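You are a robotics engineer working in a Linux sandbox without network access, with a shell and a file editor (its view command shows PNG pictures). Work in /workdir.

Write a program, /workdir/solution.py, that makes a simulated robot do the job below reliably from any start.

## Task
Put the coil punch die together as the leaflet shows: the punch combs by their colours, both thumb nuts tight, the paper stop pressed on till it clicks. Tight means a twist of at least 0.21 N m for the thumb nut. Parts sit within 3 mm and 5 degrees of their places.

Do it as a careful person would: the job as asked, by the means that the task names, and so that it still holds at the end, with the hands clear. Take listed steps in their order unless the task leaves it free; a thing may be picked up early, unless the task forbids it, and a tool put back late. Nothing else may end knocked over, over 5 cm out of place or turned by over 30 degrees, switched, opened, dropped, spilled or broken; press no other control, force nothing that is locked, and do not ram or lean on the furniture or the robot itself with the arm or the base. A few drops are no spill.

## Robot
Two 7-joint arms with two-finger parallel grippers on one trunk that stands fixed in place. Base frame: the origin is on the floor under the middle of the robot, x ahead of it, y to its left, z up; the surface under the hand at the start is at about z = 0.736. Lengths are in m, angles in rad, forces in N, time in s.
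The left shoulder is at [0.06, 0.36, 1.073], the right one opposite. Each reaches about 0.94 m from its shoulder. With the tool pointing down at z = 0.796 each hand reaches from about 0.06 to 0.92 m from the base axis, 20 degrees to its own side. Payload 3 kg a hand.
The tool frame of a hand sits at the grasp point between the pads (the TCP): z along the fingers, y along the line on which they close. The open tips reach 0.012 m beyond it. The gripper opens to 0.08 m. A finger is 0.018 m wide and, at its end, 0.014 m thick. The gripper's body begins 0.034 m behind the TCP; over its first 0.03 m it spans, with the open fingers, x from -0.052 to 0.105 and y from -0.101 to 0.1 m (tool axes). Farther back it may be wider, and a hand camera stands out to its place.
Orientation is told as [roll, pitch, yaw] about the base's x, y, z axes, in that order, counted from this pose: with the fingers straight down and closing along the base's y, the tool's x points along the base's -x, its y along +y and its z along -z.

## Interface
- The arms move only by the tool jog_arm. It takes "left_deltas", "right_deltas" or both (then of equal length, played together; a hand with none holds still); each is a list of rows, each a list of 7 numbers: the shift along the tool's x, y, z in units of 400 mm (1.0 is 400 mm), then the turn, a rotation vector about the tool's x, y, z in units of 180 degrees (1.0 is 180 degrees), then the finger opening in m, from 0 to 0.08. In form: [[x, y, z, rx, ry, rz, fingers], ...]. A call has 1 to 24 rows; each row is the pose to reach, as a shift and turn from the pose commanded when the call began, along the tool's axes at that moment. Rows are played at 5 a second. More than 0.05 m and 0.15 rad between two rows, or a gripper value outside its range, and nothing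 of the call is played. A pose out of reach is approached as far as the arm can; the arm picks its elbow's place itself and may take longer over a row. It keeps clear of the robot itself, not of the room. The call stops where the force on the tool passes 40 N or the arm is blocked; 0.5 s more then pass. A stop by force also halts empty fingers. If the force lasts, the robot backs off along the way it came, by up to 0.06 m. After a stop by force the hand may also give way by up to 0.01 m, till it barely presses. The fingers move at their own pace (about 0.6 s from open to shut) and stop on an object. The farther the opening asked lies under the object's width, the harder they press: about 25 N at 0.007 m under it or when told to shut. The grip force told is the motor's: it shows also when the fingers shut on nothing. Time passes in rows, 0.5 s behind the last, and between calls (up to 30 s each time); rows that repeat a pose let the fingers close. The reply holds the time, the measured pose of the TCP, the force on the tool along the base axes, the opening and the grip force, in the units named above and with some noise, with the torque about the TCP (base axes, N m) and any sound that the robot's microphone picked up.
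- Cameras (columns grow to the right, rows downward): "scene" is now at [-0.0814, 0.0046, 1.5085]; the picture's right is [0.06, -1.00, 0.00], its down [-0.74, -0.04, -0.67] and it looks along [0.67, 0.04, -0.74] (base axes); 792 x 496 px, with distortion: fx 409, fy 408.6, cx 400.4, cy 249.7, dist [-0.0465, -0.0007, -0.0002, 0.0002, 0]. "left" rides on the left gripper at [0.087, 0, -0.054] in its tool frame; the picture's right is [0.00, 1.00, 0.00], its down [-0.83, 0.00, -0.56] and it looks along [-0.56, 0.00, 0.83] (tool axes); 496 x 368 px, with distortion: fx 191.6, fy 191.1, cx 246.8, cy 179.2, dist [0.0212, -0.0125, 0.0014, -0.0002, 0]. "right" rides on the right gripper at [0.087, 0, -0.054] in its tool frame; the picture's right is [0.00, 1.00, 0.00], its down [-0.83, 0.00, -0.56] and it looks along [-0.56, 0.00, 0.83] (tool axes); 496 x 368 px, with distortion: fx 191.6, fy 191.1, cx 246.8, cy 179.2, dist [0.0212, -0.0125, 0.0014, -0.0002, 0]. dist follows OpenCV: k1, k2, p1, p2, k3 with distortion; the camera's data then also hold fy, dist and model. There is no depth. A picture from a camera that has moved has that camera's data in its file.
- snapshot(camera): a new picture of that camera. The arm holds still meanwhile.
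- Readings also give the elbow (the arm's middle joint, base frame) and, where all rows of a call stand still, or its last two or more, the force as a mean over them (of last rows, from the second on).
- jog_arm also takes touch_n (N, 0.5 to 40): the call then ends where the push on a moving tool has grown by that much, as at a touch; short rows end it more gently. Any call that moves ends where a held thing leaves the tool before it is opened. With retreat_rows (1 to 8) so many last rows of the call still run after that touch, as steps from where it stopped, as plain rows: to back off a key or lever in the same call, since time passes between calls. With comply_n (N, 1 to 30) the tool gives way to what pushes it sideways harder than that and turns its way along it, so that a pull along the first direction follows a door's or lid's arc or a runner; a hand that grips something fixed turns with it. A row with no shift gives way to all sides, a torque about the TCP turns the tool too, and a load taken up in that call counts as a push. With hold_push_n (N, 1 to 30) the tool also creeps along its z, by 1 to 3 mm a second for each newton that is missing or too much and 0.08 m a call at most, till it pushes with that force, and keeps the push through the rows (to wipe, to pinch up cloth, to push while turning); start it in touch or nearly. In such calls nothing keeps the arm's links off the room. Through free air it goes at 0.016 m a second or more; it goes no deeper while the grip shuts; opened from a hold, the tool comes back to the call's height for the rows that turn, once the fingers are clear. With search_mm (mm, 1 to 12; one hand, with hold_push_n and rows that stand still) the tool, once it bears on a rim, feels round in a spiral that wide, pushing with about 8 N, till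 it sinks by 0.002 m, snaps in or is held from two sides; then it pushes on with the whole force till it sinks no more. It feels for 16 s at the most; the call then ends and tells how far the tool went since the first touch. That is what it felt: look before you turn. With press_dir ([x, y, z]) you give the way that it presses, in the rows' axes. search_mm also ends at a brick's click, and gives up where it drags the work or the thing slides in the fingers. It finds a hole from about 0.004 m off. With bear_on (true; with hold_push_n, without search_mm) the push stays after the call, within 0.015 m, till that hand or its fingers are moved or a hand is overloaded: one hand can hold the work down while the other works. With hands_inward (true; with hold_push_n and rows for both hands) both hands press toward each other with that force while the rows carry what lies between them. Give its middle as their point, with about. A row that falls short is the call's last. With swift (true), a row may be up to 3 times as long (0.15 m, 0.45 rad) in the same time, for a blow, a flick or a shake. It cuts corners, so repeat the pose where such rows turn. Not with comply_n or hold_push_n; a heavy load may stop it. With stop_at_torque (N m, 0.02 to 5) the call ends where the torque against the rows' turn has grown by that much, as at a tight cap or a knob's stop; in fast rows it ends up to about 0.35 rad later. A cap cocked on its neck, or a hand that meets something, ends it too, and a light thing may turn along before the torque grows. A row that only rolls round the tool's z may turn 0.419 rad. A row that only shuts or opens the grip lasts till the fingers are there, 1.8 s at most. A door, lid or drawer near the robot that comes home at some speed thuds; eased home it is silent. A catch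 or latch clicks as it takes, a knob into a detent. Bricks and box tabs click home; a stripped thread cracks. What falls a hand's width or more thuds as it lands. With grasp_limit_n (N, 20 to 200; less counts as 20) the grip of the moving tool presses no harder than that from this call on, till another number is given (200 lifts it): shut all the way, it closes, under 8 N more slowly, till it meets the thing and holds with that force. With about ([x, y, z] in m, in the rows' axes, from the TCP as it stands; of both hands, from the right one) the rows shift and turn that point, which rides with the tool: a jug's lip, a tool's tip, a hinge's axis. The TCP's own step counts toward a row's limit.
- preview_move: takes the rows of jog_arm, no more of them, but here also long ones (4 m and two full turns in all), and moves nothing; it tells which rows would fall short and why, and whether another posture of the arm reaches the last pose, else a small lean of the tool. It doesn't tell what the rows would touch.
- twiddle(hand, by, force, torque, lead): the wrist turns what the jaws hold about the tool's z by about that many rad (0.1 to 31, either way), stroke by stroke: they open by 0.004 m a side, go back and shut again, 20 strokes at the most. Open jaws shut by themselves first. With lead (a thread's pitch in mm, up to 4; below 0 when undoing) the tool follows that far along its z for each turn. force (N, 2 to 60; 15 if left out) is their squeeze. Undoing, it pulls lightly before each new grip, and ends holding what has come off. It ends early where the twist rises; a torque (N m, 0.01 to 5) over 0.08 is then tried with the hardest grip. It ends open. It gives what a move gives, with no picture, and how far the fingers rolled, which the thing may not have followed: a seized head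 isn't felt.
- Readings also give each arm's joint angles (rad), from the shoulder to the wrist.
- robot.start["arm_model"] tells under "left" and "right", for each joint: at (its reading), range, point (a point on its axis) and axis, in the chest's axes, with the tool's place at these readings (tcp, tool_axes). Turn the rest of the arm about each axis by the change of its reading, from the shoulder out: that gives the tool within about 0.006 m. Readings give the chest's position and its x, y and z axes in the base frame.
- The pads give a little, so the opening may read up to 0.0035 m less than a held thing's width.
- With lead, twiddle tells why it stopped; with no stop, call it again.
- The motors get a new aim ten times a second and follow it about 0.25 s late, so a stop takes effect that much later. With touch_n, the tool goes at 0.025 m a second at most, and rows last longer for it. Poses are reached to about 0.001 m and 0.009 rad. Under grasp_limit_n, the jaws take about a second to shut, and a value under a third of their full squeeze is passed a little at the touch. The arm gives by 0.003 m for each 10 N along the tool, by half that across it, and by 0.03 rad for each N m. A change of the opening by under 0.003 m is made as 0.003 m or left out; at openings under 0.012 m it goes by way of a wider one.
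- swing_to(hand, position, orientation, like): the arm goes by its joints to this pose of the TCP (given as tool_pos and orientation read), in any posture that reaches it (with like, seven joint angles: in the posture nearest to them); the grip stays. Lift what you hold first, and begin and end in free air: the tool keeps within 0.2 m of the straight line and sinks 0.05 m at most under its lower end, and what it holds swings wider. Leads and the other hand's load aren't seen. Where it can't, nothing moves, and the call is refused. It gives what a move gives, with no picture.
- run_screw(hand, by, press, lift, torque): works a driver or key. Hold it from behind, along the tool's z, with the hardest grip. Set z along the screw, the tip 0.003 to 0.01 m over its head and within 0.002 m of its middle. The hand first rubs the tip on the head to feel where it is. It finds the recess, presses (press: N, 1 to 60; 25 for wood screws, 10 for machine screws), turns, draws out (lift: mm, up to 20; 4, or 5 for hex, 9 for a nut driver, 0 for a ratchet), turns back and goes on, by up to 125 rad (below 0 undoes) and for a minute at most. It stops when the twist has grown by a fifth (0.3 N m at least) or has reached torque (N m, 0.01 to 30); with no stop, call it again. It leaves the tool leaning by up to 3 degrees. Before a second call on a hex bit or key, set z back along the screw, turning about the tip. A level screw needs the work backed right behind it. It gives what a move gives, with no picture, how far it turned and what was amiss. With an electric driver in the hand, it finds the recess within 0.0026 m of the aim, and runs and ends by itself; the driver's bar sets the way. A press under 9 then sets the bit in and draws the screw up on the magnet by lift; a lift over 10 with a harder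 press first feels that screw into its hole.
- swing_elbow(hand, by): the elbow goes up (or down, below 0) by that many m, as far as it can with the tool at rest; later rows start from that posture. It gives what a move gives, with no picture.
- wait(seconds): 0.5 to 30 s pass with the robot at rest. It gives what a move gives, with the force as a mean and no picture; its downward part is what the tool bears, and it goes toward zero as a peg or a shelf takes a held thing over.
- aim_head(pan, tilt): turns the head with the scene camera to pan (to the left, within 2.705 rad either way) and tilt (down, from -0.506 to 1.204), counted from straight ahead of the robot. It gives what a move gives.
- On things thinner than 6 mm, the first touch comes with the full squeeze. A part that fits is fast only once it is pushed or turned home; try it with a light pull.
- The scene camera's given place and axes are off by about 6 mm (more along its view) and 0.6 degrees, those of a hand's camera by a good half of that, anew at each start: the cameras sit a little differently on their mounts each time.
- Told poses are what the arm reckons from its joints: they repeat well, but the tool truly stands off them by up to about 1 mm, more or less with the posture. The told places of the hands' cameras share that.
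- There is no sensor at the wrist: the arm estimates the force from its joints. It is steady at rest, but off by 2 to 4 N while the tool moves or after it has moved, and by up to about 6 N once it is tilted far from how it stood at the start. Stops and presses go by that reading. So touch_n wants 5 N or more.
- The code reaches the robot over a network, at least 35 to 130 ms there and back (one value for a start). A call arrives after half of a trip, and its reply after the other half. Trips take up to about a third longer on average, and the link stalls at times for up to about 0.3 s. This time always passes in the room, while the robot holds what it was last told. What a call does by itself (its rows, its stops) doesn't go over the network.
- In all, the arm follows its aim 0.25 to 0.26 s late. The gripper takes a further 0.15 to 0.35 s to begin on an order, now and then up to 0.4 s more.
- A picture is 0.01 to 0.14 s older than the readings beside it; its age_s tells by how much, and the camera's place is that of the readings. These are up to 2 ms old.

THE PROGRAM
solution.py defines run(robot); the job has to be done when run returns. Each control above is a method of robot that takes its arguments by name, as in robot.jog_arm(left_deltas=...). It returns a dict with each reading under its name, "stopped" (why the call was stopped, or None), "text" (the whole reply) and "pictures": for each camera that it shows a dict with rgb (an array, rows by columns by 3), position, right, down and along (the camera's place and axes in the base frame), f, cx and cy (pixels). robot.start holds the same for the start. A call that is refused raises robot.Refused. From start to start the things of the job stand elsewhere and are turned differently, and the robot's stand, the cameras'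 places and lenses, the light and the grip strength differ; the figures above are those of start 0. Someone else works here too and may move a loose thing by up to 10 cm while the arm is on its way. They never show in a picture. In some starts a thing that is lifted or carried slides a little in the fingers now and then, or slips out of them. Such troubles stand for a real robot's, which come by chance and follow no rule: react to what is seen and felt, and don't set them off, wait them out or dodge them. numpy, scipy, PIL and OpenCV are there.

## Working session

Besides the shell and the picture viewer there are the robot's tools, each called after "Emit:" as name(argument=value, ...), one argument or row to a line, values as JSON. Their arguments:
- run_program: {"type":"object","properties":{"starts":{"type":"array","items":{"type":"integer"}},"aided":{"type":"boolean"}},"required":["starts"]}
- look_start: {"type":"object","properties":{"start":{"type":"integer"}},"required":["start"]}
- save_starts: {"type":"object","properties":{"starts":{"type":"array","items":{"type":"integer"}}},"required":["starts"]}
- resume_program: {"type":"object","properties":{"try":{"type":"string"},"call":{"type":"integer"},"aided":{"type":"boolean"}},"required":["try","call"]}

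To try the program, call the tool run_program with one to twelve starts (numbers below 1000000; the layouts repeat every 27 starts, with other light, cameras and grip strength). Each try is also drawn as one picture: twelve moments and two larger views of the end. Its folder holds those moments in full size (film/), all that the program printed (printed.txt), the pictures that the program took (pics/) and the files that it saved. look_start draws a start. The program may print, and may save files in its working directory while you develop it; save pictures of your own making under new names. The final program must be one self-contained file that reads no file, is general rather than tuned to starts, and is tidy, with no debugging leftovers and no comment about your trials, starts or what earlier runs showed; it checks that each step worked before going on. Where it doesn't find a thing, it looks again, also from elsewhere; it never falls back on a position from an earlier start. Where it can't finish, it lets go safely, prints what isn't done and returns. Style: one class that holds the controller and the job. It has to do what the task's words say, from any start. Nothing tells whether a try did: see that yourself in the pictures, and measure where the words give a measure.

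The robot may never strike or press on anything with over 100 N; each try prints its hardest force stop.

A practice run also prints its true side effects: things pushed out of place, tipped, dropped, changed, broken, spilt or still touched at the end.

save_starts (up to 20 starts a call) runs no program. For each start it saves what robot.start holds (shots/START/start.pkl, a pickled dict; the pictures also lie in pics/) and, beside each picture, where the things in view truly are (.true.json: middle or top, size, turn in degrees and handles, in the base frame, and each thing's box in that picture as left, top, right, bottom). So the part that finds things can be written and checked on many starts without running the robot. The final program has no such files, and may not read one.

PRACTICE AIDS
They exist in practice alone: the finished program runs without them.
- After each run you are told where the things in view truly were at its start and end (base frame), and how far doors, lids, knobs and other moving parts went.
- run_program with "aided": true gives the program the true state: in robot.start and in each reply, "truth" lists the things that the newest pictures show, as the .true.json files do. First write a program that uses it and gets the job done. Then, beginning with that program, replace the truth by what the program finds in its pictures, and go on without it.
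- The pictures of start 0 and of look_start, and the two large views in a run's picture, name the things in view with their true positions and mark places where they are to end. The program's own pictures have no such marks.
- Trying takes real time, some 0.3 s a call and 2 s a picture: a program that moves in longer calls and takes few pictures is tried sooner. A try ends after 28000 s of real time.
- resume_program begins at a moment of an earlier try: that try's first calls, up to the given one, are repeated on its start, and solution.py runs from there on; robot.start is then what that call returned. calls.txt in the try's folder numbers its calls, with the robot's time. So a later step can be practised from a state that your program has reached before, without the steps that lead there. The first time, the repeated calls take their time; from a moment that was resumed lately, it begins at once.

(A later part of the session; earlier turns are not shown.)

```bash
cd /workdir && cat src/plan.py src/parts.py
```

```text
# ---------------------------------------------------------------- planning: holds, postures and paths

PAD_MIDDLE, PAD_HALF = 3 * MM, 9 * MM
REVERSIBLE = ('ring', 'sleeve')
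PAD_CORNERS = np.vstack([corners(s) for s in finger_solids(0.02)[::3]])


def ground_of(things, table):
    """What the arms must keep clear of: height maps by their sideways margin in mm, and the tall solids."""
    solids = solids_of(things)
    heights = height_map(solids, table)
    tall = [corners(s)[:, 2].max() > table + 0.06 for s in solids]
    return Record(table=table, tall=solids[tall], heights=heights, maps={r: widened(heights, r) for r in (1, 4, 14)})


def room(heights, poses, points):
    """For each pose, how far the lowest of the points that ride on it lies above the map."""
    gaps, points = np.empty(len(poses), np.float32), np.float32(points)
    chunk = 300000 // len(points)
    for k in range(0, len(poses), chunk):
        T = np.float32(poses[k:k + chunk])
        P = points @ T[:, :3, :3].transpose(0, 2, 1) + T[:, None, :3, 3]
        gaps[k:k + chunk] = (P[..., 2] - heights[cells_of(P)]).min(1)
    return gaps


def headroom(ground, T, points):
    """How far the points that ride on the pose lie above all that stands near them."""
    return room(ground.maps[14], np.array([frame(4 * MM * way) @ T for way in spokes(4, 0.5)]), points).min()


def raised(T, height):
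    return frame(Z * height) @ T


def levelled(form, T):
    """The same pose of a round thing, spun about its own axis so that its y is level."""
    across = np.cross(Z, T[:3, 2])
    if not form.solids[0, 15] or norm(across) < 0.02:
        return T
    return frame(T[:3, 3], np.c_[np.cross(unit(across), T[:3, 2]), unit(across), T[:3, 2]])


def symmetries(form):
    """The turns that leave a shape as it is."""
    count = 24 if form.solids[0, 15] else 2
    flips = (0, np.pi) if form.kind in REVERSIBLE else (0,)
    return np.array([turn(Z, k * 2 * np.pi / count) @ turn(Y, flip) for flip in flips for k in range(count)])


def lies_at(thing, home, aside, above):
    """Whether a thing stands straight at its home, or so far beside and above it at the most."""
    miss = inv(home) @ thing.T
    upright = abs(miss[2, 2]) if thing.form.kind in REVERSIBLE else miss[2, 2]
    in_line = 1 if thing.form.solids[0, 15] else abs(miss[0, 0])
    slack = 0.07 if miss[2, 3] < 2 * MM else 0.25
    return norm(miss[:2, 3]) < aside and -2.5 * MM < miss[2, 3] < above and min(upright, in_line) > np.cos(slack)


def faces_of(form):
    """Where the jaws can close on a shape: a frame whose y is the closing line, the width, the half sizes of the
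    face that the pads meet (along x and z), and a penalty."""
    body = form.solids[0]
    half, middle = body[12:15], frame(body[9:12])
    faces = [(middle, 2 * half[1], 0 if body[15] else half[0], half[2], 0)]
    if form.kind == 'comb':
        top, tip, across = half[2], form.hull[:, 2].min(), turn(Z, np.pi / 2)
        faces += [(across, 2 * half[0], half[1], half[2], 0.4),
                  (frame(Z * (tip - top) / 2) @ across, 21.5 * MM, 0, (-tip - top) / 2, 3)]
        faces += [(frame(Z * (top + tip) / 2) @ turn(X, a) @ turn(Y, np.pi / 2), top - tip, 0, 4 * MM, 2)
                  for a in (-np.pi / 2, np.pi / 2)]
    return faces


def holds_of(form):
    """The ways to hold a shape: tool poses in its axes, the widths held, how poor each is, and its family."""
    long, rows = form.radius > 0.05, []
    leans = np.arange(-60, 61, 5) if long else np.arange(*(-100, 101) if form.kind in REVERSIBLE else (-180, 180), 10)
    for family, (face, lean) in enumerate(itertools.product(faces_of(form), np.radians(leans))):
        origin, width, half_u, half_w, penalty = face
        spots = np.stack(np.meshgrid(np.arange(-half_u, half_u + 1e-6, MM), 0, np.arange(MM / 2 - half_w, half_w, MM)),
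                         -1).reshape(-1, 3)
        tool = turn(Y, lean) @ DOWN
        for u, w in itertools.product(np.arange(-3, 4) * (6 if long else 3) * MM,
                                      np.arange(half_w + 5.5 * MM, -half_w - 5 * MM, -1.5 * MM)):
            if np.array([u, 0, w]) @ tool[:3, 2] > 3 * MM:
                continue
            touch = np.clip((PAD_HALF - np.abs((spots - [u, 0, w]) @ tool[:3, :3]).max(1)) / (3 * MM), 0, 1)
            extent = np.sqrt(touch.sum()) if half_u else touch.sum() * (3 if form is RING else 1)
            pose = origin @ frame([u, 0, w]) @ tool @ frame(-PAD_MIDDLE * Z)
            if extent > 4.5 and distance(form.solids, apply(pose, BODY_POINTS[::5])).min() > 6 * MM:
                lopsided = abs(touch @ spots[:, 0]) / touch.sum()
                rows.append((pose, width, penalty + 8 / extent + (2 * lopsided + abs(u)) / (30 * MM), family))
    return hold_set(rows)


def hold_set(rows):
    """Holds from rows of pose, width, cost and family. The holds of a family share one posture of the arm."""
    return Record(**dict(zip(('poses', 'widths', 'costs', 'families'), map(np.array, zip(*rows)))))


def sliding_holds(form):
    """Holds anywhere along a long part, good for sliding it but not for lifting it."""
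    half, rows = form.solids[0, 12:15], []
    for family, (u, lean) in enumerate(itertools.product(np.linspace(-1, 1, 13) * (half[0] - 8 * MM),
                                                         np.radians(np.arange(-45, 46, 15)))):
        tip = 12 * MM * np.cos(lean) + PAD_HALF * abs(np.sin(lean))
        rows += [(frame([u, 0, half[2] + tip - depth]) @ turn(Y, lean) @ DOWN, 2 * half[1],
                  abs(lean) + 10 * abs(u) + 8 * MM / depth, family) for depth in np.array([5, 7, 9]) * MM]
    return hold_set(rows)


TOWING_HOLD = hold_set([(frame(86 * MM * Z) @ DOWN, 10 * MM, 0, 0)])
TURNING_HOLD = hold_set([(frame(8 * MM * Z) @ DOWN, 38 * MM, 0, 0)])
PRESSING_HOLDS = hold_set([(frame(19.6 * MM * Z) @ turn(Y, lean) @ DOWN @ frame([np.sign(lean) * 8 * MM, 0, -12 * MM]),
                            0, 2 * abs(lean), k) for k, lean in enumerate(np.radians(np.arange(-40, 41, 10)))])


def resting_poses(form):
    """The poses in which a part can be left on a level surface at the origin, each with a penalty."""
    if form.kind == 'comb':
        turns = [(turn(Z, k * np.pi / 4) @ turn(axis, np.pi / 2), 0.3) for axis in (X, Y) for k in range(8)]
    elif form.solids[0, 15]:
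        turns = [(np.eye(4), 0)] + [(turn(Z, k * np.pi / 4) @ turn(X, np.pi / 2), 1) for k in range(8 * (form is not RING))]
    else:
        turns = [(turn(Z, k * np.pi / 8), 0) for k in range(8)]
    return [(raised(T, -apply(T, form.hull)[:, 2].min()), penalty) for T, penalty in turns]


def free_spots(ground, bare, region, shoulders):
    """Points of the bare table with the most room round them and within easy reach, the best first."""
    def clearance(height):
        return MM * cv2.distanceTransform(np.uint8(ground.heights < ground.table + height), cv2.DIST_L2, 5)[cells_of(bare)]

    reach = norm(bare[:, None] - shoulders[:, :2])
    worth = (3 * np.minimum(clearance(2 * MM), 0.05) + np.minimum(clearance(0.03), 0.12) + np.minimum(clearance(0.06), 0.2)
             + 4 * np.minimum(within(region, bare), 0.08) - 2 * np.maximum(reach.max(1) - 0.7, 0)
             - 2 * np.maximum(0.45 - reach.min(1), 0))
    worth[(clearance(2 * MM) < 0.03) | (within(region, bare) < 0.04)] = -np.inf
    while np.isfinite(worth.max()):
        spot = bare[worth.argmax()]
        yield np.r_[spot, ground.table]
        worth[norm(bare - spot) < 0.12] = -np.inf


def towed(T, point, shift):
    """The poses that a heavy flat thing passes through while a point of it is pulled along by the shift."""
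    poses = [T]
    for step in [shift / 8] * 8:
        arm = poses[-1][:3, :3] @ (point * [1, 1, 0])
        spin = np.cross(arm, step) / (arm @ arm + 0.08 ** 2)
        poses.append(nudged(poses[-1], np.r_[step - np.cross(spin, arm), spin]))
    return np.array(poses)


def postures(arm, ground, poses, start=None):
    """The easiest posture for each tool pose that keeps the links clear, and its cost (infinite without one)."""
    q, cost = np.zeros((len(poses), 7)), np.full(len(poses), np.inf)
    wrists = poses[:, :3, 3] - 0.207 * poses[:, :3, 2]
    near = np.flatnonzero(norm(wrists - arm.points[1]) < 0.83)
    seeds = [(0, 0), (0.8, -1.2), (-0.8, 1.2)]
    for seed in ([] if start is None else [start]) + [EASY_JOINTS + [0, 0, a, 0, b, 0, 0] for a, b in seeds]:
        if not len(near):
            break
        rows = np.tile(seed, (len(near), 1))
        if seed is not start:
            rest = forward(arm, rows[:1])[0][0, :3, :3].T @ poses[near, :3, :3]
            roll = seed[6] + np.arctan2(rest[:, 1, 0] - rest[:, 0, 1], rest[:, 0, 0] + rest[:, 1, 1])
            rows[:, 6] = np.clip((roll + np.pi) % (2 * np.pi) - np.pi, arm.low[6], arm.high[6])
        found, reached = inverse(arm, poses[near], rows)
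        costs = np.where(reached & (link_room(arm, ground, found) > 0), unease(arm, found), np.inf)
        better = costs < cost[near]
        q[near[better]], cost[near[better]] = found[better], costs[better]
        near = near[cost[near] > 0.8]
    return q, cost


def link_room(arm, ground, q):
    """How far the arm's links stay from the table, from tall things and from the robot's trunk."""
    balls = link_balls(arm, q)
    tall = distance(np.vstack([ground.tall, TRUNK]), balls.reshape(-1, 3)).min(0).reshape(len(q), -1)
    return (np.minimum(balls[..., 2] - ground.table - 0.03, tall - 0.01) - LINK_RADII).min(1)


def hand_costs(ground, poses, widths, spare, drop, care):
    """How cramped the hand is at each pose (infinite where it can't be), and by how much it must stay higher.

    The fingers need room to open by spare; a thing may be let go up to drop above its place.
    """
    cost, lift, berth = np.full(len(poses), np.inf), np.zeros(len(poses)), 4 if care == 1 else 1
    pointing = (poses[:, 2, 2] < 0.3 - 0.1 * care) & (np.abs(poses[:, 2, 1]) < 0.6 - 0.1 * care)
    for width in np.unique(widths):
        left = np.flatnonzero(pointing & (widths == width))
        opened = finger_points(width + spare)
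        tips = PAD_CORNERS + np.sign(PAD_CORNERS[:, 1:2]) * Y * (width - 0.02) / 2
        for margin, points, gap in ((1, tips, 0.8), (berth, BODY_POINTS[::9], 3), (1, finger_points(width), 0.8),
                                    (1, opened, 0.8), (berth, BODY_POINTS, 3)):
            lift[left] = np.maximum(lift[left], care * gap * MM - room(ground.maps[margin], poses[left], points))
            left = left[lift[left] <= drop]
        near_fingers = room(ground.maps[4], poses[left], opened[::2]) + lift[left] < 0
        near_body = room(ground.maps[14], poses[left], BODY_POINTS[::4]) + lift[left] < 8 * MM
        cost[left] = (0.5 * near_fingers + 0.3 * near_body + 0.7 * lift[left] / (drop + MM)
                      + 0.5 * (1 + poses[left, 2, 2]) + 2 * np.abs(poses[left, 2, 1]))
    return cost, lift


def hold_options(hands, ground, form, holds, T, spare, drop=0.0, care=1.0):
    """For each hand and each hold of a thing at pose T: the cost, the tool's pose and the arm's posture."""
    poses = (levelled(form, T) @ symmetries(form))[:, None] @ holds.poses
    count = poses.shape[:2]
    cramped, lift = (a.reshape(count) for a in hand_costs(ground, poses.reshape(-1, 4, 4),
                                                          np.tile(holds.widths, count[0]), spare, drop, care))
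    poses[..., 2, 3] += lift
    turns, which = np.nonzero(np.isfinite(cramped))
    _, first, group = np.unique(turns * 1000 + holds.families[which], return_index=True, return_inverse=True)
    options = {}
    for hand in hands:
        q, awkward = postures(hand.arm, ground, poses[turns[first], which[first]])
        cost, rows = np.full(count, np.inf), np.zeros(count + (7,))
        cost[turns, which], rows[turns, which] = cramped[turns, which] + 0.35 * awkward[group], q[group]
        best = cost.argmin(0), np.arange(count[1])
        options[hand.name] = Record(costs=cost[best], poses=poses[best], postures=rows[best], lifts=lift[best])
    return options


def best_transfer(hands, holds, source, target):
    """The cheapest way for one hand to take a thing at the source and leave it at the target, or None."""
    totals = np.array([holds.costs + source[h.name].costs + target[h.name].costs for h in hands])
    i, k = np.unravel_index(totals.argmin(), totals.shape)
    if not np.isfinite(totals[i, k]):
        return None
    start, end = source[hands[i].name], target[hands[i].name]
    return Record(hand=hands[i], cost=totals[i, k], width=holds.widths[k], hold=holds.poses[k], take=start.poses[k],
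                  take_posture=start.postures[k], leave=end.poses[k], leave_posture=end.postures[k], drop=end.lifts[k])


def best_slide(hands, ground, holds, source, shift):
    """The cheapest of the holds at the source with which the hand can also move by the shift, or None."""
    ends = {}
    for hand in hands:
        start = source[hand.name]
        cramped = [hand_costs(ground, frame(share * shift) @ start.poses, holds.widths, 4 * MM, 0, 0.2)[0]
                   for share in np.arange(1, 9) / 8]
        q, reached = inverse(hand.arm, frame(shift) @ start.poses, start.postures, 0)
        ends[hand.name] = Record(costs=np.where(reached, np.max(cramped, 0), np.inf), poses=frame(shift) @ start.poses,
                                 postures=q, lifts=start.lifts)
    return best_transfer(hands, holds, source, ends)


def slides_freely(ground, region, form, poses):
    """Whether a thing can pass through the poses without running into another or nearing the table's edge."""
    skin = surface_points(form.solids[:1], 5 * MM)
    gaps, inside = room(ground.heights, poses, skin), [within(region, apply(T, skin)).min() for T in poses[[0, -1]]]
    return gaps.min() > min(gaps[0], 0) - 1.5 * MM and inside[1] > min(inside[0], 0.01) - MM


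def pose_of(station):
    return station.base.T @ station.T if station.base else station.T


def tool_pose(yaw, pitch):
    return turn(Z, yaw) @ turn(Y, pitch) @ DOWN


def near_posture(arm, T, q):
    """The posture next to q that reaches the pose, or None."""
    found, reached = inverse(arm, T[None], q[None], 0)
    return found[0] if reached[0] else None


def straightened(arm, a, b):
    """Postures in short steps from a to b along which the tool keeps to a straight line as far as it can."""
    ends = forward(arm, np.array([a, b]))[0][:, :3, 3]
    count = int(max(np.abs(b - a)[:6].max() / 0.7, abs(b[6] - a[6]) / 1.6, norm(ends[1] - ends[0]) / 0.35)) + 1
    shares = np.arange(1, count + 1)[:, None] / count
    q = a + shares * (b - a)
    poses = forward(arm, q)[0]
    poses[:, :3, 3] = ends[0] + shares * (ends[1] - ends[0])
    found, reached = inverse(arm, poses, q, 0)
    return list(np.where((reached & (np.abs(found - q).max(1) < 0.6))[:, None], found, q))


def route(arm, ground, points, start, goal):
    """Postures that lead from start to goal with the links and the points on the tool clear, or None."""
    def detours(q):
        T = forward(arm, q[None])[0][0]
        inward = unit((arm.points[1] - T[:3, 3]) * [1, 1, 0])
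        found = [near_posture(arm, frame(up * Z + back * inward) @ T, q) for up, back in (
            (0.04, 0), (0.09, 0), (0.15, 0), (0.05, 0.08), (0.12, 0.15), (0.22, 0.1), (0.25, 0.25))]
        return [q] + [f for f in found if f is not None]

    def leg(a, b):
        if a is b:
            return []
        stops = straightened(arm, a, b)
        q = np.vstack([np.linspace(c, d, 25)[1:] for c, d in zip([a] + stops, stops)])
        gaps = room(ground.maps[14], forward(arm, q)[0], points)
        needed = np.minimum(np.linspace(0, 40 * MM, len(q)), np.linspace(40 * MM, 0, len(q))).clip(None, 12 * MM)
        return stops if (gaps > needed).all() and link_room(arm, ground, q[3:-3]).min() > -0.01 else None

    direct = leg(start, goal)
    if direct is not None:
        return direct
    outs = [(q, stops) for q in detours(start) for stops in [leg(start, q)] if stops is not None]
    ins = [(q, stops) for q in detours(goal) for stops in [leg(q, goal)] if stops is not None]
    for i, j in sorted(itertools.product(range(len(outs)), range(len(ins))), key=lambda ij: (max(ij), sum(ij))):
        middle = leg(outs[i][0], ins[j][0])
        if middle is not None:
            return outs[i][1] + middle + ins[j][1]
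    return None


def viewpoints(hand, ground, solids, point, distances):
    """The tool poses from which a hand's camera has the point in plain view, with their postures and costs."""
    poses, costs = [], []
    for (k, away), yaw, pitch in itertools.product(enumerate(distances), np.arange(12) * np.pi / 6, (-0.25, 0.1, 0.45)):
        camera = tool_pose(yaw, pitch) @ LENS @ turn(X, -0.2)
        camera[:3, 3] = point - away * camera[:3, 2]
        if not hidden(solids, point[None] + 4 * MM * Z, camera[:3, 3])[0]:
            poses.append(camera @ turn(X, 0.2) @ inv(LENS))
            costs.append(0.5 * k)
    poses, costs = np.reshape(poses, (-1, 4, 4)), np.array(costs)
    free = room(ground.maps[14], poses, np.vstack([BODY_POINTS[::2], finger_points(0.08)[::3]])) > 25 * MM
    q, awkward = postures(hand.arm, ground, poses[free])
    return [Record(hand=hand, T=T, q=row, cost=cost, way=unit(apply(T, LENS[:3, 3]) - point))
            for T, row, cost in zip(poses[free], q, costs[free] + 0.3 * awkward) if np.isfinite(cost)]


# ---------------------------------------------------------------- the things of the job (sizes in mm, as they look)

PILLARS = (-85, 85)
AXIS = 12


def bores(x, diameter, thickness):
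    return [hole((x, 0, k * thickness / 2), diameter, k) for k in (-1, 1)]


def plate_shape(thickness, pierced, colour):
    marks = [m for x in PILLARS for m in bores(x, 10.8, thickness)]
    marks += [m for k in range(20 * pierced) for m in bores((k - 9.5) * 6.2, 4, thickness)]
    return shape([box((0, 0, 0), (203.6, 35.6, thickness))], marks, 4, kind='plate', colour=colour)


def comb_shape(length, colour):
    pins = [rod(((k - 1.5) * 6.2, 0, -9.5 - length / 2), 2.9, length + 1) for k in range(4)]
    return shape([box((0, 0, 0), (23.6, 15.6, 19.6))] + pins, kind='comb', colour=colour)


PAN = shape([box((0, 0, 0), (131, 26, 17.6))], [stroke((-62, y, 8.8), (62, y, 8.8), 4) for y in (-10.1, 10.1)], 4,
            kind='pan', colour='orange')
DIE_PLATE = plate_shape(10, True, 'slate')
GUIDE_PLATE = plate_shape(12, True, 'gold')
TOP_BAR = plate_shape(12, False, 'steel')
COMBS = {'blue': comb_shape(21, 'blue'), 'yellow': comb_shape(23, 'yellow'), 'red': comb_shape(25, 'red')}
RING = shape([rod((0, 0, 0), 24.6, 6)], bores(0, 11.4, 6), kind='ring', colour='gold')
SLEEVE = shape([rod((0, 0, 0), 22, 20.6)], bores(0, 11.4, 20.6), kind='sleeve', colour='black')
NUT = shape([rod((0, 0, 3), 28, 11.8), rod((0, 0, -5.7), 17.5, 6.2)], bores(0, 8.5, 17.7), kind='nut', colour='steel')
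STOP = shape([rod((0, 0, 0), 20.2, 39.2)], [hole((0, 0, -19.6), 6.4, -1)], kind='stop', colour='white')

SHOE = shape([box((0, 0, 9.2), (219.7, 99.5, 13.6)), rod((-72.7, -31, 23), 5.4, 14)]
             + [s for x in PILLARS for s in (box((x + np.sign(x), AXIS, 26), (35.6, 39.6, 20)),
                                             rod((x, AXIS, 67), 10, 62), rod((x, AXIS, 105), 7.8, 14))],
             [stroke((-50, AXIS + y, 17.5), (50, AXIS + y, 17.5), 4) for y in (-16.7, 16.7)], 4,
             [rod((x, AXIS, 112.5), 7, 1) for x in PILLARS], kind='shoe', colour='green')
PEGS = [rod((x, y, 10 + h / 2), d, h) for y in (32, 96) for x, d, h in ((-75, 9, 10), (5, 16, 12), (5, 9, 22))]
PEGS += [rod((5, y, 15), 6, 10) for y in (-32, -96)]
BOARD = shape([box((0, 0, 5), (249, 259, 10))] + [box((85, 48 * k, 24), (22, 34, 28)) for k in range(-2, 3)],
              spacing=4, unseen=PEGS, kind='board', colour='wood')
SLOTS = np.array([box((85, 48 * k, 26), (10, 30, 32)) for k in range(-2, 3)])
RACK = shape([box((0, 0, 5), (238.5, 198.5, 10))] + [box((0, y, 16), (220, 9.5, 12)) for y in (-55, 55)], spacing=4,
             kind='rack', colour='wood')
LEAFLET = shape([box((0, 0, 5), (1, 420, 297), turn(Y, 0.5) @ frame((0, 0, 0.1485)))], spacing=8,
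                unseen=[box((112, 0, 30), (150, 424, 60))], kind='leaflet', colour='white')


def seat(name, form, x, z, entry, drop=0, y=AXIS):
    """A part's place on the shoe. It meets what guides it at entry above that, and may be let go at drop above it."""
    return Record(name=name, form=form, T=frame(np.array([x, y, z]) * MM), entry=entry * MM, drop=drop * MM)


STEPS = [[seat('chip pan', PAN, 0, 25.5, 20, 1)], [seat('die plate', DIE_PLATE, 0, 41.8, 76)],
         [seat('spacer ring', RING, x, 50, 66, 30) for x in PILLARS], [seat('guide plate', GUIDE_PLATE, 0, 58.8, 60)],
         [seat(f'{colour} comb', COMBS[colour], 24.8 * k, 74.7, 25 - 2 * abs(k), 12)
          for k, colour in enumerate(('blue', 'yellow', 'red', 'yellow', 'blue'), -2)],
         [seat('sleeve', SLEEVE, x, 75, 48, 12) for x in PILLARS], [seat('top bar', TOP_BAR, 0, 91.8, 27)],
         [seat('thumb nut', NUT, x, 106.7, 15, 6) for x in PILLARS], [seat('paper stop', STOP, -72.7, 36.3, 14, 3, -31)]]
PLACES = [place for step in STEPS for place in step]
```

```bash
cd /workdir && cat src/find.py
```

```text
# ---------------------------------------------------------------- finding things

ANY = (-999, -998, 998, 999)
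COLOURS = {  # hue, saturation and brightness: each counts fully between its middle numbers
    'green': ((122, 137, 153, 163), (0.15, 0.3, 1, 2), (0.1, 0.25, 0.85, 1.2)),
    'wood': ((8, 18, 44, 54), (0.22, 0.33, 0.62, 0.75), (0.2, 0.4, 9, 10)),
    'orange': ((7, 14, 25, 32), (0.48, 0.62, 1, 2), (0.15, 0.35, 9, 10)),
    'blue': ((204, 214, 240, 260), (0.3, 0.45, 1, 2), (0.15, 0.3, 9, 10)),
    'yellow': ((30, 39, 52, 65), (0.45, 0.75, 1, 2), (0.25, 0.5, 9, 10)),
    'red': ((-25, -10, 8, 15), (0.35, 0.52, 1, 2), (0.2, 0.4, 9, 10)),
    'gold': ((27, 34, 48, 60), (0.45, 0.75, 1, 2), (0.25, 0.5, 9, 10)),
    'black': (ANY, (-1, 0, 0.35, 0.55), (-1, 0, 0.33, 0.55)),
    'slate': (ANY, (-1, 0, 0.2, 0.35), (0.05, 0.15, 0.55, 0.9)),
    'steel': (ANY, (-1, 0, 0.1, 0.22), (0.35, 0.6, 9, 10)),
    'white': (ANY, (-1, 0, 0.11, 0.2), (0.55, 0.85, 9, 10))}

SEARCH = {  # in mm: the grid's step, the radius that shows the colour, the radius tried, the heights of the middle
    'leaflet': (16, 70, 200, 135, 135), 'shoe': (6, 25, 80, 9, 9), 'plate': (4, 14, 115, 5, 30), 'pan': (4, 10, 75, 8, 30),
    'comb': (3, 5, 7, 7, 36), 'ring': (3, 9, 7, 2, 13), 'sleeve': (3, 7, 7, 9, 15), 'nut': (3, 9, 8, 5, 16),
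    'stop': (3, 7, 10, 9, 19)}
SWEEP = {'leaflet': (4, 40), 'shoe': (2, 100), 'plate': (1.4, 60), 'pan': (1.4, 60)}
CLEAR_RATING = 0.55
FIXTURES = ('leaflet', 'board', 'rack', 'shoe')


def likeness(view, colour):
    """A map of how much each pixel has the colour, with a second channel for where the picture is clear."""
    if colour not in view.maps:
        hsv = cv2.cvtColor(view.rgb, cv2.COLOR_RGB2HSV)
        hsv[..., 0] -= 360 * (hsv[..., 0] > 300)
        like = np.prod([np.interp(hsv[..., k], ends, (0, 1, 1, 0)) for k, ends in enumerate(COLOURS[colour])], 0)
        view.maps[colour] = np.float32(np.dstack([like * view.clear, view.clear]))
    return view.maps[colour]


def colour_votes(views, colour, P, solids, plain=None):
    """How well each point shows the colour in the pictures where none of the solids hides it.

    plain tells for an eye and its rays which of them end on a backdrop that cannot mislead.
    """
    total = np.zeros((len(P), 2), np.float32)
    for view in views:
        eye = view.T[:3, 3]
        uv, C = project(view, P)
        inside = np.flatnonzero(in_picture(view, uv, C))
        if plain is None:
            inside = inside[~hidden(solids, P[inside], eye)]
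        elif len(inside):
            coarse = pixel_grid(view, 4)
            ways = rays(view, coarse).reshape(-1, 3)
            depth = 2 * first_hits(solids, eye, eye + 2 * ways)
            depth = np.where(plain(eye, ways), depth, 0).reshape(coarse.shape[:2])
            inside = inside[norm(C[inside]) < depth[tuple(np.int32(uv[inside, ::-1] / 4 + 0.125).T)] + 3 * MM]
        total[inside] += sample(likeness(view, colour), uv[inside]) * np.minimum(0.3 / norm(C[inside]), 1)[:, None]
    return total[:, 0] / (total[:, 1] + 0.2)


def within(polygon, P):
    """How far inside a convex, anticlockwise polygon the points lie."""
    along = unit(np.roll(polygon, -1, 0) - polygon)
    inward = np.c_[-along[:, 1], along[:, 0]]
    return (P[..., :2] @ inward.T - (polygon * inward).sum(1)).min(-1)


def grid_over(region, step):
    return np.stack(np.meshgrid(*[np.arange(a, b, step) for a, b in zip(region.min(0), region.max(0))], indexing='ij'), -1)


def bare_table(views, known, table, region):
    """The points of the region where the pictures show the bare table top, on a 5 mm grid."""
    grid = grid_over(region, 5 * MM)
    P = np.c_[grid.reshape(-1, 2), np.full(grid.size // 2, table)]
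    solids, shoe = solids_of(known), next(t for t in known if t.form is SHOE)
    near = P[np.abs(norm(P - shoe.T[:3, 3]) - 0.15) < 0.03]
    for view in views:
        uv = project(view, near[~hidden(solids, near, view.T[:3, 3])])[0]
        tint = view.rgb / view.rgb.sum(-1, keepdims=True)
        seen = sample(tint, uv[sample(view.clear, uv) > 0.9])
        seen = seen[seen[:, 0] < 0.32]
        like = norm(tint - np.median(seen, 0)) < 0.028 if len(seen) > 80 else None
        view.maps['table'] = np.float32(np.dstack([view.clear * (like & (view.rgb.sum(-1) > 1.2)), view.clear])
                                        if like is not None else np.zeros(tint.shape[:2] + (2,)))
    return grid, colour_votes(views, 'table', P, solids).reshape(grid.shape[:2]) > 0.45


def table_outline(grid, bare):
    """The corners of the outline round all larger stretches of bare table."""
    labels = cv2.connectedComponents(cv2.morphologyEx(np.uint8(bare), cv2.MORPH_OPEN, np.ones((4, 4))))[1]
    large = np.bincount(labels.ravel()) > 150
    hull = cv2.convexHull(np.float32(grid[large[labels] & (labels > 0)]))
    return cv2.approxPolyDP(hull, 4 * MM, True)[:, 0].astype(float)


def colour_patches(form, views, known, table, region, ledge, count):
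    """Where the thing's colour shows most: for each patch, the places where the thing's middle may be."""
    step, core, tried, lowest, highest = np.array(SEARCH[form.kind]) * MM
    solids = solids_of(known)
    grid = grid_over(region, step)
    floor = np.where(within(region, grid) > -0.01, height_map(solids, table)[cells_of(grid)], np.float32(table + 1))
    misleading = solids_of([t for t in known if t.form.kind not in FIXTURES[1:]])

    def plain(eye, ways):
        ends = eye + ways * (eye[2] - table) / np.maximum(-ways[:, 2:], 0.05)
        return (within(region, ends) > 0) & ~hidden(misleading, ends, eye, -2 * MM)

    if form.kind in FIXTURES:
        levels, fits = np.array([table + lowest]), (floor < table + 0.05)[None]
    else:
        near = np.ones((2 * round(min(form.radius, 0.06) * 0.7 / step) + 1,) * 2)
        levels = table + np.arange(lowest, ledge + (16 if form.radius < 0.05 else -6) * MM, 4 * MM)
        fits = ((levels[:, None, None] > cv2.erode(floor, np.ones((5, 5))) + MM)
                & (levels[:, None, None] < cv2.dilate(np.minimum(floor, table + ledge), near) + highest + 2 * MM))
    P = np.stack(np.broadcast_arrays(grid[..., 0], grid[..., 1], levels[:, None, None]), -1)
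    if form is LEAFLET:
        yield P[fits & (P[..., 0] > 0.7)]
        return
    votes = np.zeros(fits.shape, np.float32)
    votes[fits] = colour_votes(views, form.colour, P[fits], solids, plain)
    blurred = [np.array([cv2.GaussianBlur(v, (0, 0), width / step) for v in votes])
               for width in (0.6 * core, 1.2 * form.radius)]
    worth = (blurred[0] - (form.radius < 0.05) * blurred[1]) * fits
    for _ in range(count):
        peak = np.unravel_index(worth.argmax(), worth.shape)
        if worth[peak] < 0.08:
            return
        apart = norm((P - P[peak])[..., :2])
        patch = (apart <= tried) & (worth > (0.3 if form.kind in FIXTURES else 0.5) * worth[peak]) & (np.abs(P[..., 2] - P[peak][2]) < 9 * MM)
        yield P[patch][np.argsort(-worth[patch])[:900]]
        worth[apart < max(tried, 1.6 * min(tried, 0.01))] = 0


def orientations(form, leaning):
    """The turns in which a thing is looked for: those in which it rests on a level surface, or any."""
    if form.kind in FIXTURES + ('plate', 'pan'):
        half = np.pi if form.kind in ('plate', 'pan') else 2 * np.pi
        rolls = {'pan': (np.pi / 2, np.pi, -np.pi / 2), 'plate': (-0.25, 0.25)}.get(form.kind, (0,)) if leaning else (0,)
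        slopes = (-0.1, 0.1) * (leaning and form.kind not in FIXTURES)
        leans = [turn(X, a) for a in rolls] + [turn(Y, a) for a in slopes]
        headings = np.arange(*((-0.6, 0.6) if form.kind == 'leaflet' else (0, half)), 0.007 / form.radius)
        return np.array([turn(Z, a) @ lean for a in headings for lean in leans])
    last = 90 if form.kind in ('ring', 'sleeve') else 180
    out = []
    for tilt in np.radians(np.arange(0, last + 1, 18 if leaning else 90)):
        spins = [0] if form.kind != 'comb' else np.arange(0, 3.1, np.pi / (9 if leaning else 2 if tilt % np.pi else 15))
        headings = np.linspace(0, 2 * np.pi, max(1, round(np.sin(tilt) * (20 if leaning else 30))), endpoint=False)
        out += [turn(Z, a) @ turn(Y, tilt) @ turn(Z, b) for a in headings for b in spins]
    return np.array(out)


def loose_belief(thing, shift=4.0):
    """A weak belief that a thing is where it was last seen; fixtures stay level."""
    if thing.form.kind in FIXTURES:
        return belief(thing.T, [5 * shift, 5 * shift, shift / 2], 0.001, 0.1)
    return belief(thing.T, shift, 0.2)


def rating(thing, views, solids):
    """How well the pictures bear a thing out, by its edges and its colour; 0 to 1."""
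    body = thing.form.solids[0]
    inner = apply(thing.T, body[9:12] + (corners(body) - body[9:12]) * np.array([[[0.72]], [[0.55]]])).reshape(-1, 3)
    coloured = colour_votes(views, thing.form.colour, inner, solids).mean()
    return edge_agreement(thing.form, thing.T, views, solids)[0] * min(1, 0.35 + coloured)


def plausibility(thing, known, table):
    """How well a loose thing could rest at its pose, neither sunk into others nor afloat; 0 to 1."""
    P = apply(thing.T, np.vstack([thing.form.hull, thing.form.edges[:200, :3]]))
    gaps = distance(solids_of(known), P).min(0, initial=1.0)
    for slots in (placed(SLOTS, t.T) for t in known if t.form is BOARD):
        gaps[distance(slots, P).min(0) < 0] = 0
    gap = np.minimum(gaps, P[:, 2] - table).min()
    return 1 / (1 + (max(-gap - 1.5 * MM, gap - 2.5 * MM, 0) / (5 * MM)) ** 2)


def hole_evidence(T, views, solids):
    """Above zero if the pictures show the paper stop's hole and groove where the pose puts them, else below."""
    total = 0.0
    for view, end in itertools.product(views, (-1, 1)):
        eye = apply(inv(T), view.T[:3, 3])
        side = np.array([apply(turn(Z, a), unit(eye * [1, 1, 0])) for a in np.linspace(-0.6, 0.6, 7)])
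        face, groove = end * 19.6 * MM * Z, 10.1 * MM * side + end * 4 * MM * Z
        for mark, beside, squarely, gain in (
                (face[None], face + 7 * MM * spokes(8), end * unit(eye - face)[2], 1),
                (groove, np.vstack([groove + 2.5 * MM * Z, groove - 2.5 * MM * Z]), norm(unit(eye)[:2]) - 0.4, 8)):
            P = apply(T, np.vstack([mark, beside]))
            uv, C = project(view, P)
            shown = in_picture(view, uv, C) & ~hidden(np.vstack([solids, view.robot]), P, view.T[:3, 3])
            if squarely > 0.15 and shown.all():
                light = sample(view.rgb, uv).mean(-1)
                darker = 1 - light[:len(mark)].mean() / light[len(mark):].mean()
                total -= end * np.clip(gain * darker - 0.15, -0.3, 0.8) * squarely * min(0.2 / norm(C[0]), 1.5)
    return total


def best_views(views, point, solids, count):
    """The views that show most of what lies round a point."""
    around, worth = point + 8 * MM * spokes(6) + 3 * MM * Z, []
    for view in views:
        uv, C = project(view, around)
        shown = sample(view.clear, uv) * in_picture(view, uv, C) * ~hidden(solids, around, view.T[:3, 3])
        worth.append(shown.mean() * view.focal / norm(C[0]))
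    return [views[k] for k in np.argsort(worth)[::-1][:count] if worth[k] > 0]


def look_alikes(form):
    """Steps from a pose to others that are easily mistaken for it."""
    quarter = [turn(Z, k * np.pi / 2) for k in (1, 2, 3)]
    over = [turn(axis, k * np.pi / 2) for axis in (X, Y) for k in (1, -1)] + [turn(X, np.pi)]
    slid = {'plate': X * 6.2, 'pan': X * 5, 'leaflet': Y * 105}.get(form.kind)
    if slid is not None:
        return [frame(k * slid * MM) for k in (-2, -1, 1, 2)]
    if form.kind == 'comb':
        return quarter[:1] + over + [a @ quarter[0] for a in over]
    return {'shoe': quarter[1:2], 'sleeve': over[:3:2], 'ring': []}.get(form.kind, over)


def fitted(form, T, views, known, table):
    """A thing fitted to the pictures from this pose on, with its rating."""
    thing = Record(form=form, T=T, inspected=False)
    reaches = ((10, 7), (4, 3), (2, 1.5)) if form.kind in FIXTURES else ((4, 3), (2, 1.5))
    adjust([thing], [loose_belief(thing)], views, known, reaches if form.radius > 0.05 else ((3, 2, 1.5),))
    if form is STOP and hole_evidence(thing.T, views, solids_of(known)) < 0:
        thing.T = thing.T @ turn(X, np.pi)
    thing.rating = rating(thing, views, solids_of(known))
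    if form.kind not in FIXTURES:
        thing.rating *= plausibility(thing, known, table)
    return thing


def best_rated(things):
    return max(things, key=lambda t: t.rating)


def polished(thing, views, known, table):
    """The thing in the pose that the pictures bear out best among those near it and those that look like it."""
    form, dice = thing.form, np.random.default_rng(0)
    for _ in range(4):
        poses = [thing.T @ step for step in look_alikes(form)]
        if thing.rating < CLEAR_RATING and form.kind not in FIXTURES:
            spread = np.r_[[2.5 * MM] * 3, [0.005 / form.radius] * 3]
            poses += [nudged(T, spread * dice.normal(size=6)) for T in [thing.T] * 8 + poses]
        best = best_rated([thing] + [fitted(form, T, views, known, table) for T in poses])
        thing, gain = best, best.rating - thing.rating
        if gain < 0.02:
            break
    return thing


def likeliest(form, places, views, known, table, leaning):
    """The pose at one of these places that the pictures bear out best, as a thing with its rating."""
    turns = orientations(form, leaning) @ frame(-form.solids[0, 9:12])
    if form is not LEAFLET:
        views = best_views(views, places[0], solids_of(known), 8 if form.kind in FIXTURES else 5)
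        places = places[:max(20, (250000 if leaning else 90000) // len(turns))]
    scores = sweep(form, turns, places, views, *SWEEP.get(form.kind, (1.0, 60)))
    found = []
    for _ in range(12 if leaning else 4):
        i, j = np.unravel_index(scores.argmax(), scores.shape)
        found.append(fitted(form, frame(places[i]) @ turns[j], views, known, table))
        alike = norm((turns[:, :3, :3] - turns[j, :3, :3]).reshape(-1, 9)) < min(0.02 / form.radius, 0.55)
        scores[np.ix_(norm(places - places[i]) < 2.5 * SEARCH[form.kind][0] * MM, alike)] = -1
    best = best_rated(found)
    return polished(best, views, known, table) if best.rating > (0.12 if leaning else 0.2) else best


def wooden_slab(form, views, known, table, region):
    """The board or the rack, found by the footprint that its wood leaves on the table."""
    grid = grid_over(region, 5 * MM)
    P = np.c_[grid.reshape(-1, 2), np.full(grid.size // 2, table + 10 * MM)]
    wood, bare = (colour_votes(views, colour, P, solids_of(known)).reshape(grid.shape[:2]) for colour in ('wood', 'table'))
    taken = height_map(solids_of([t for t in known if t.form.kind in FIXTURES]), table)[cells_of(grid)] > table + MM
    votes = np.float32(np.where(taken, -1, wood - bare) * (within(region, grid) > 0))
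    near = np.stack(np.meshgrid(*[np.arange(-42, 43) * 5 * MM] * 2, [0], indexing='ij'), -1)[:, :, 0]
    peaks = []
    for heading in np.radians(np.arange(0, 180, 4)):
        outside = (np.abs(apply(turn(Z, -heading), near))[..., :2] - form.solids[0, 12:14]).max(-1)
        kernel = np.select([outside < -0.03, outside < 0, outside < 0.02], [0.3, 1, -1], 0)
        score = cv2.filter2D(votes, -1, np.float32(kernel), borderType=cv2.BORDER_CONSTANT)
        for _ in range(2):
            place = grid[np.unravel_index(score.argmax(), score.shape)]
            peaks.append((score.max(), frame([*place, table]) @ turn(Z, heading)))
            score[norm(grid - place) < 0.15] = -np.inf
    found = []
    for _, T in sorted(peaks, key=lambda peak: -peak[0]):
        if len(found) < 3 and all(norm((T - t.T)[:3, 3]) > 0.12 for t in found):
            close = best_views(views, T[:3, 3] + 0.03 * Z, solids_of(known), 8)
            found.append(best_rated([fitted(form, T @ turn(Z, k * np.pi / 2), close, known, table)
                                     for k in range(4 if form is BOARD else 2)]))
    return best_rated(found)


def rim_patches(form, views, known, table, region, count):
    """Where the rims of a round thing that stands on an end show best, whatever its colour."""
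    grid = grid_over(region, 2 * MM)
    floor = cv2.erode(height_map(solids_of(known), table), np.ones((15, 15)))[cells_of(grid)]
    places = np.dstack([grid, floor - form.hull[:, 2].min()])[within(region, grid) > 0]
    tiles = np.unique(np.floor(places[:, :2] / 0.08) @ [1, 100], return_inverse=True)[1]
    scores = np.zeros(len(places))
    for here in (tiles == k for k in range(tiles.max() + 1)):
        close = best_views(views, places[here].mean(0) + 0.03 * Z, solids_of(known), 5)
        scores[here] = sweep(form, np.eye(4)[None], places[here], close, 1.0)[:, 0]
    for _ in range(count):
        apart = norm(places - places[scores.argmax()])
        yield places[apart < 5 * MM] + form.solids[0, 9:12]
        scores[apart < 0.015] = -1


def detect(form, count, views, known, table, region, ledge=38 * MM):
    """The likeliest things of this shape in the region, on nothing higher than the ledge; the best first."""
    patches, found = [], []

    def enough():
        return len(distinct([t for t in found if t.rating > CLEAR_RATING])) >= count

    for places in itertools.chain(colour_patches(form, views, known, table, region, ledge, count + 9),
                                  rim_patches(form, views, known, table, region, 4) if form.solids[0, 15] else ()):
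        found.append(likeliest(form, places, views, known, table, False))
        patches.append(places)
        if enough():
            break
    promise = [thing.rating + 0.3 * (k <= count) for k, thing in enumerate(found)]
    for k in np.argsort(promise)[::-1][:count + 3]:
        if form.kind not in FIXTURES and found[k].rating < CLEAR_RATING and not enough():
            found.append(likeliest(form, patches[k], views, known, table, True))
    return distinct(found)


def distinct(things):
    """The things by their rating, without those that are a second guess at the same one."""
    things = sorted(things, key=lambda t: -t.rating)
    return [t for k, t in enumerate(things)
            if all(norm(t.T[:3, 3] - o.T[:3, 3]) > max(0.017, t.form.radius / 2) for o in things[:k])]
```

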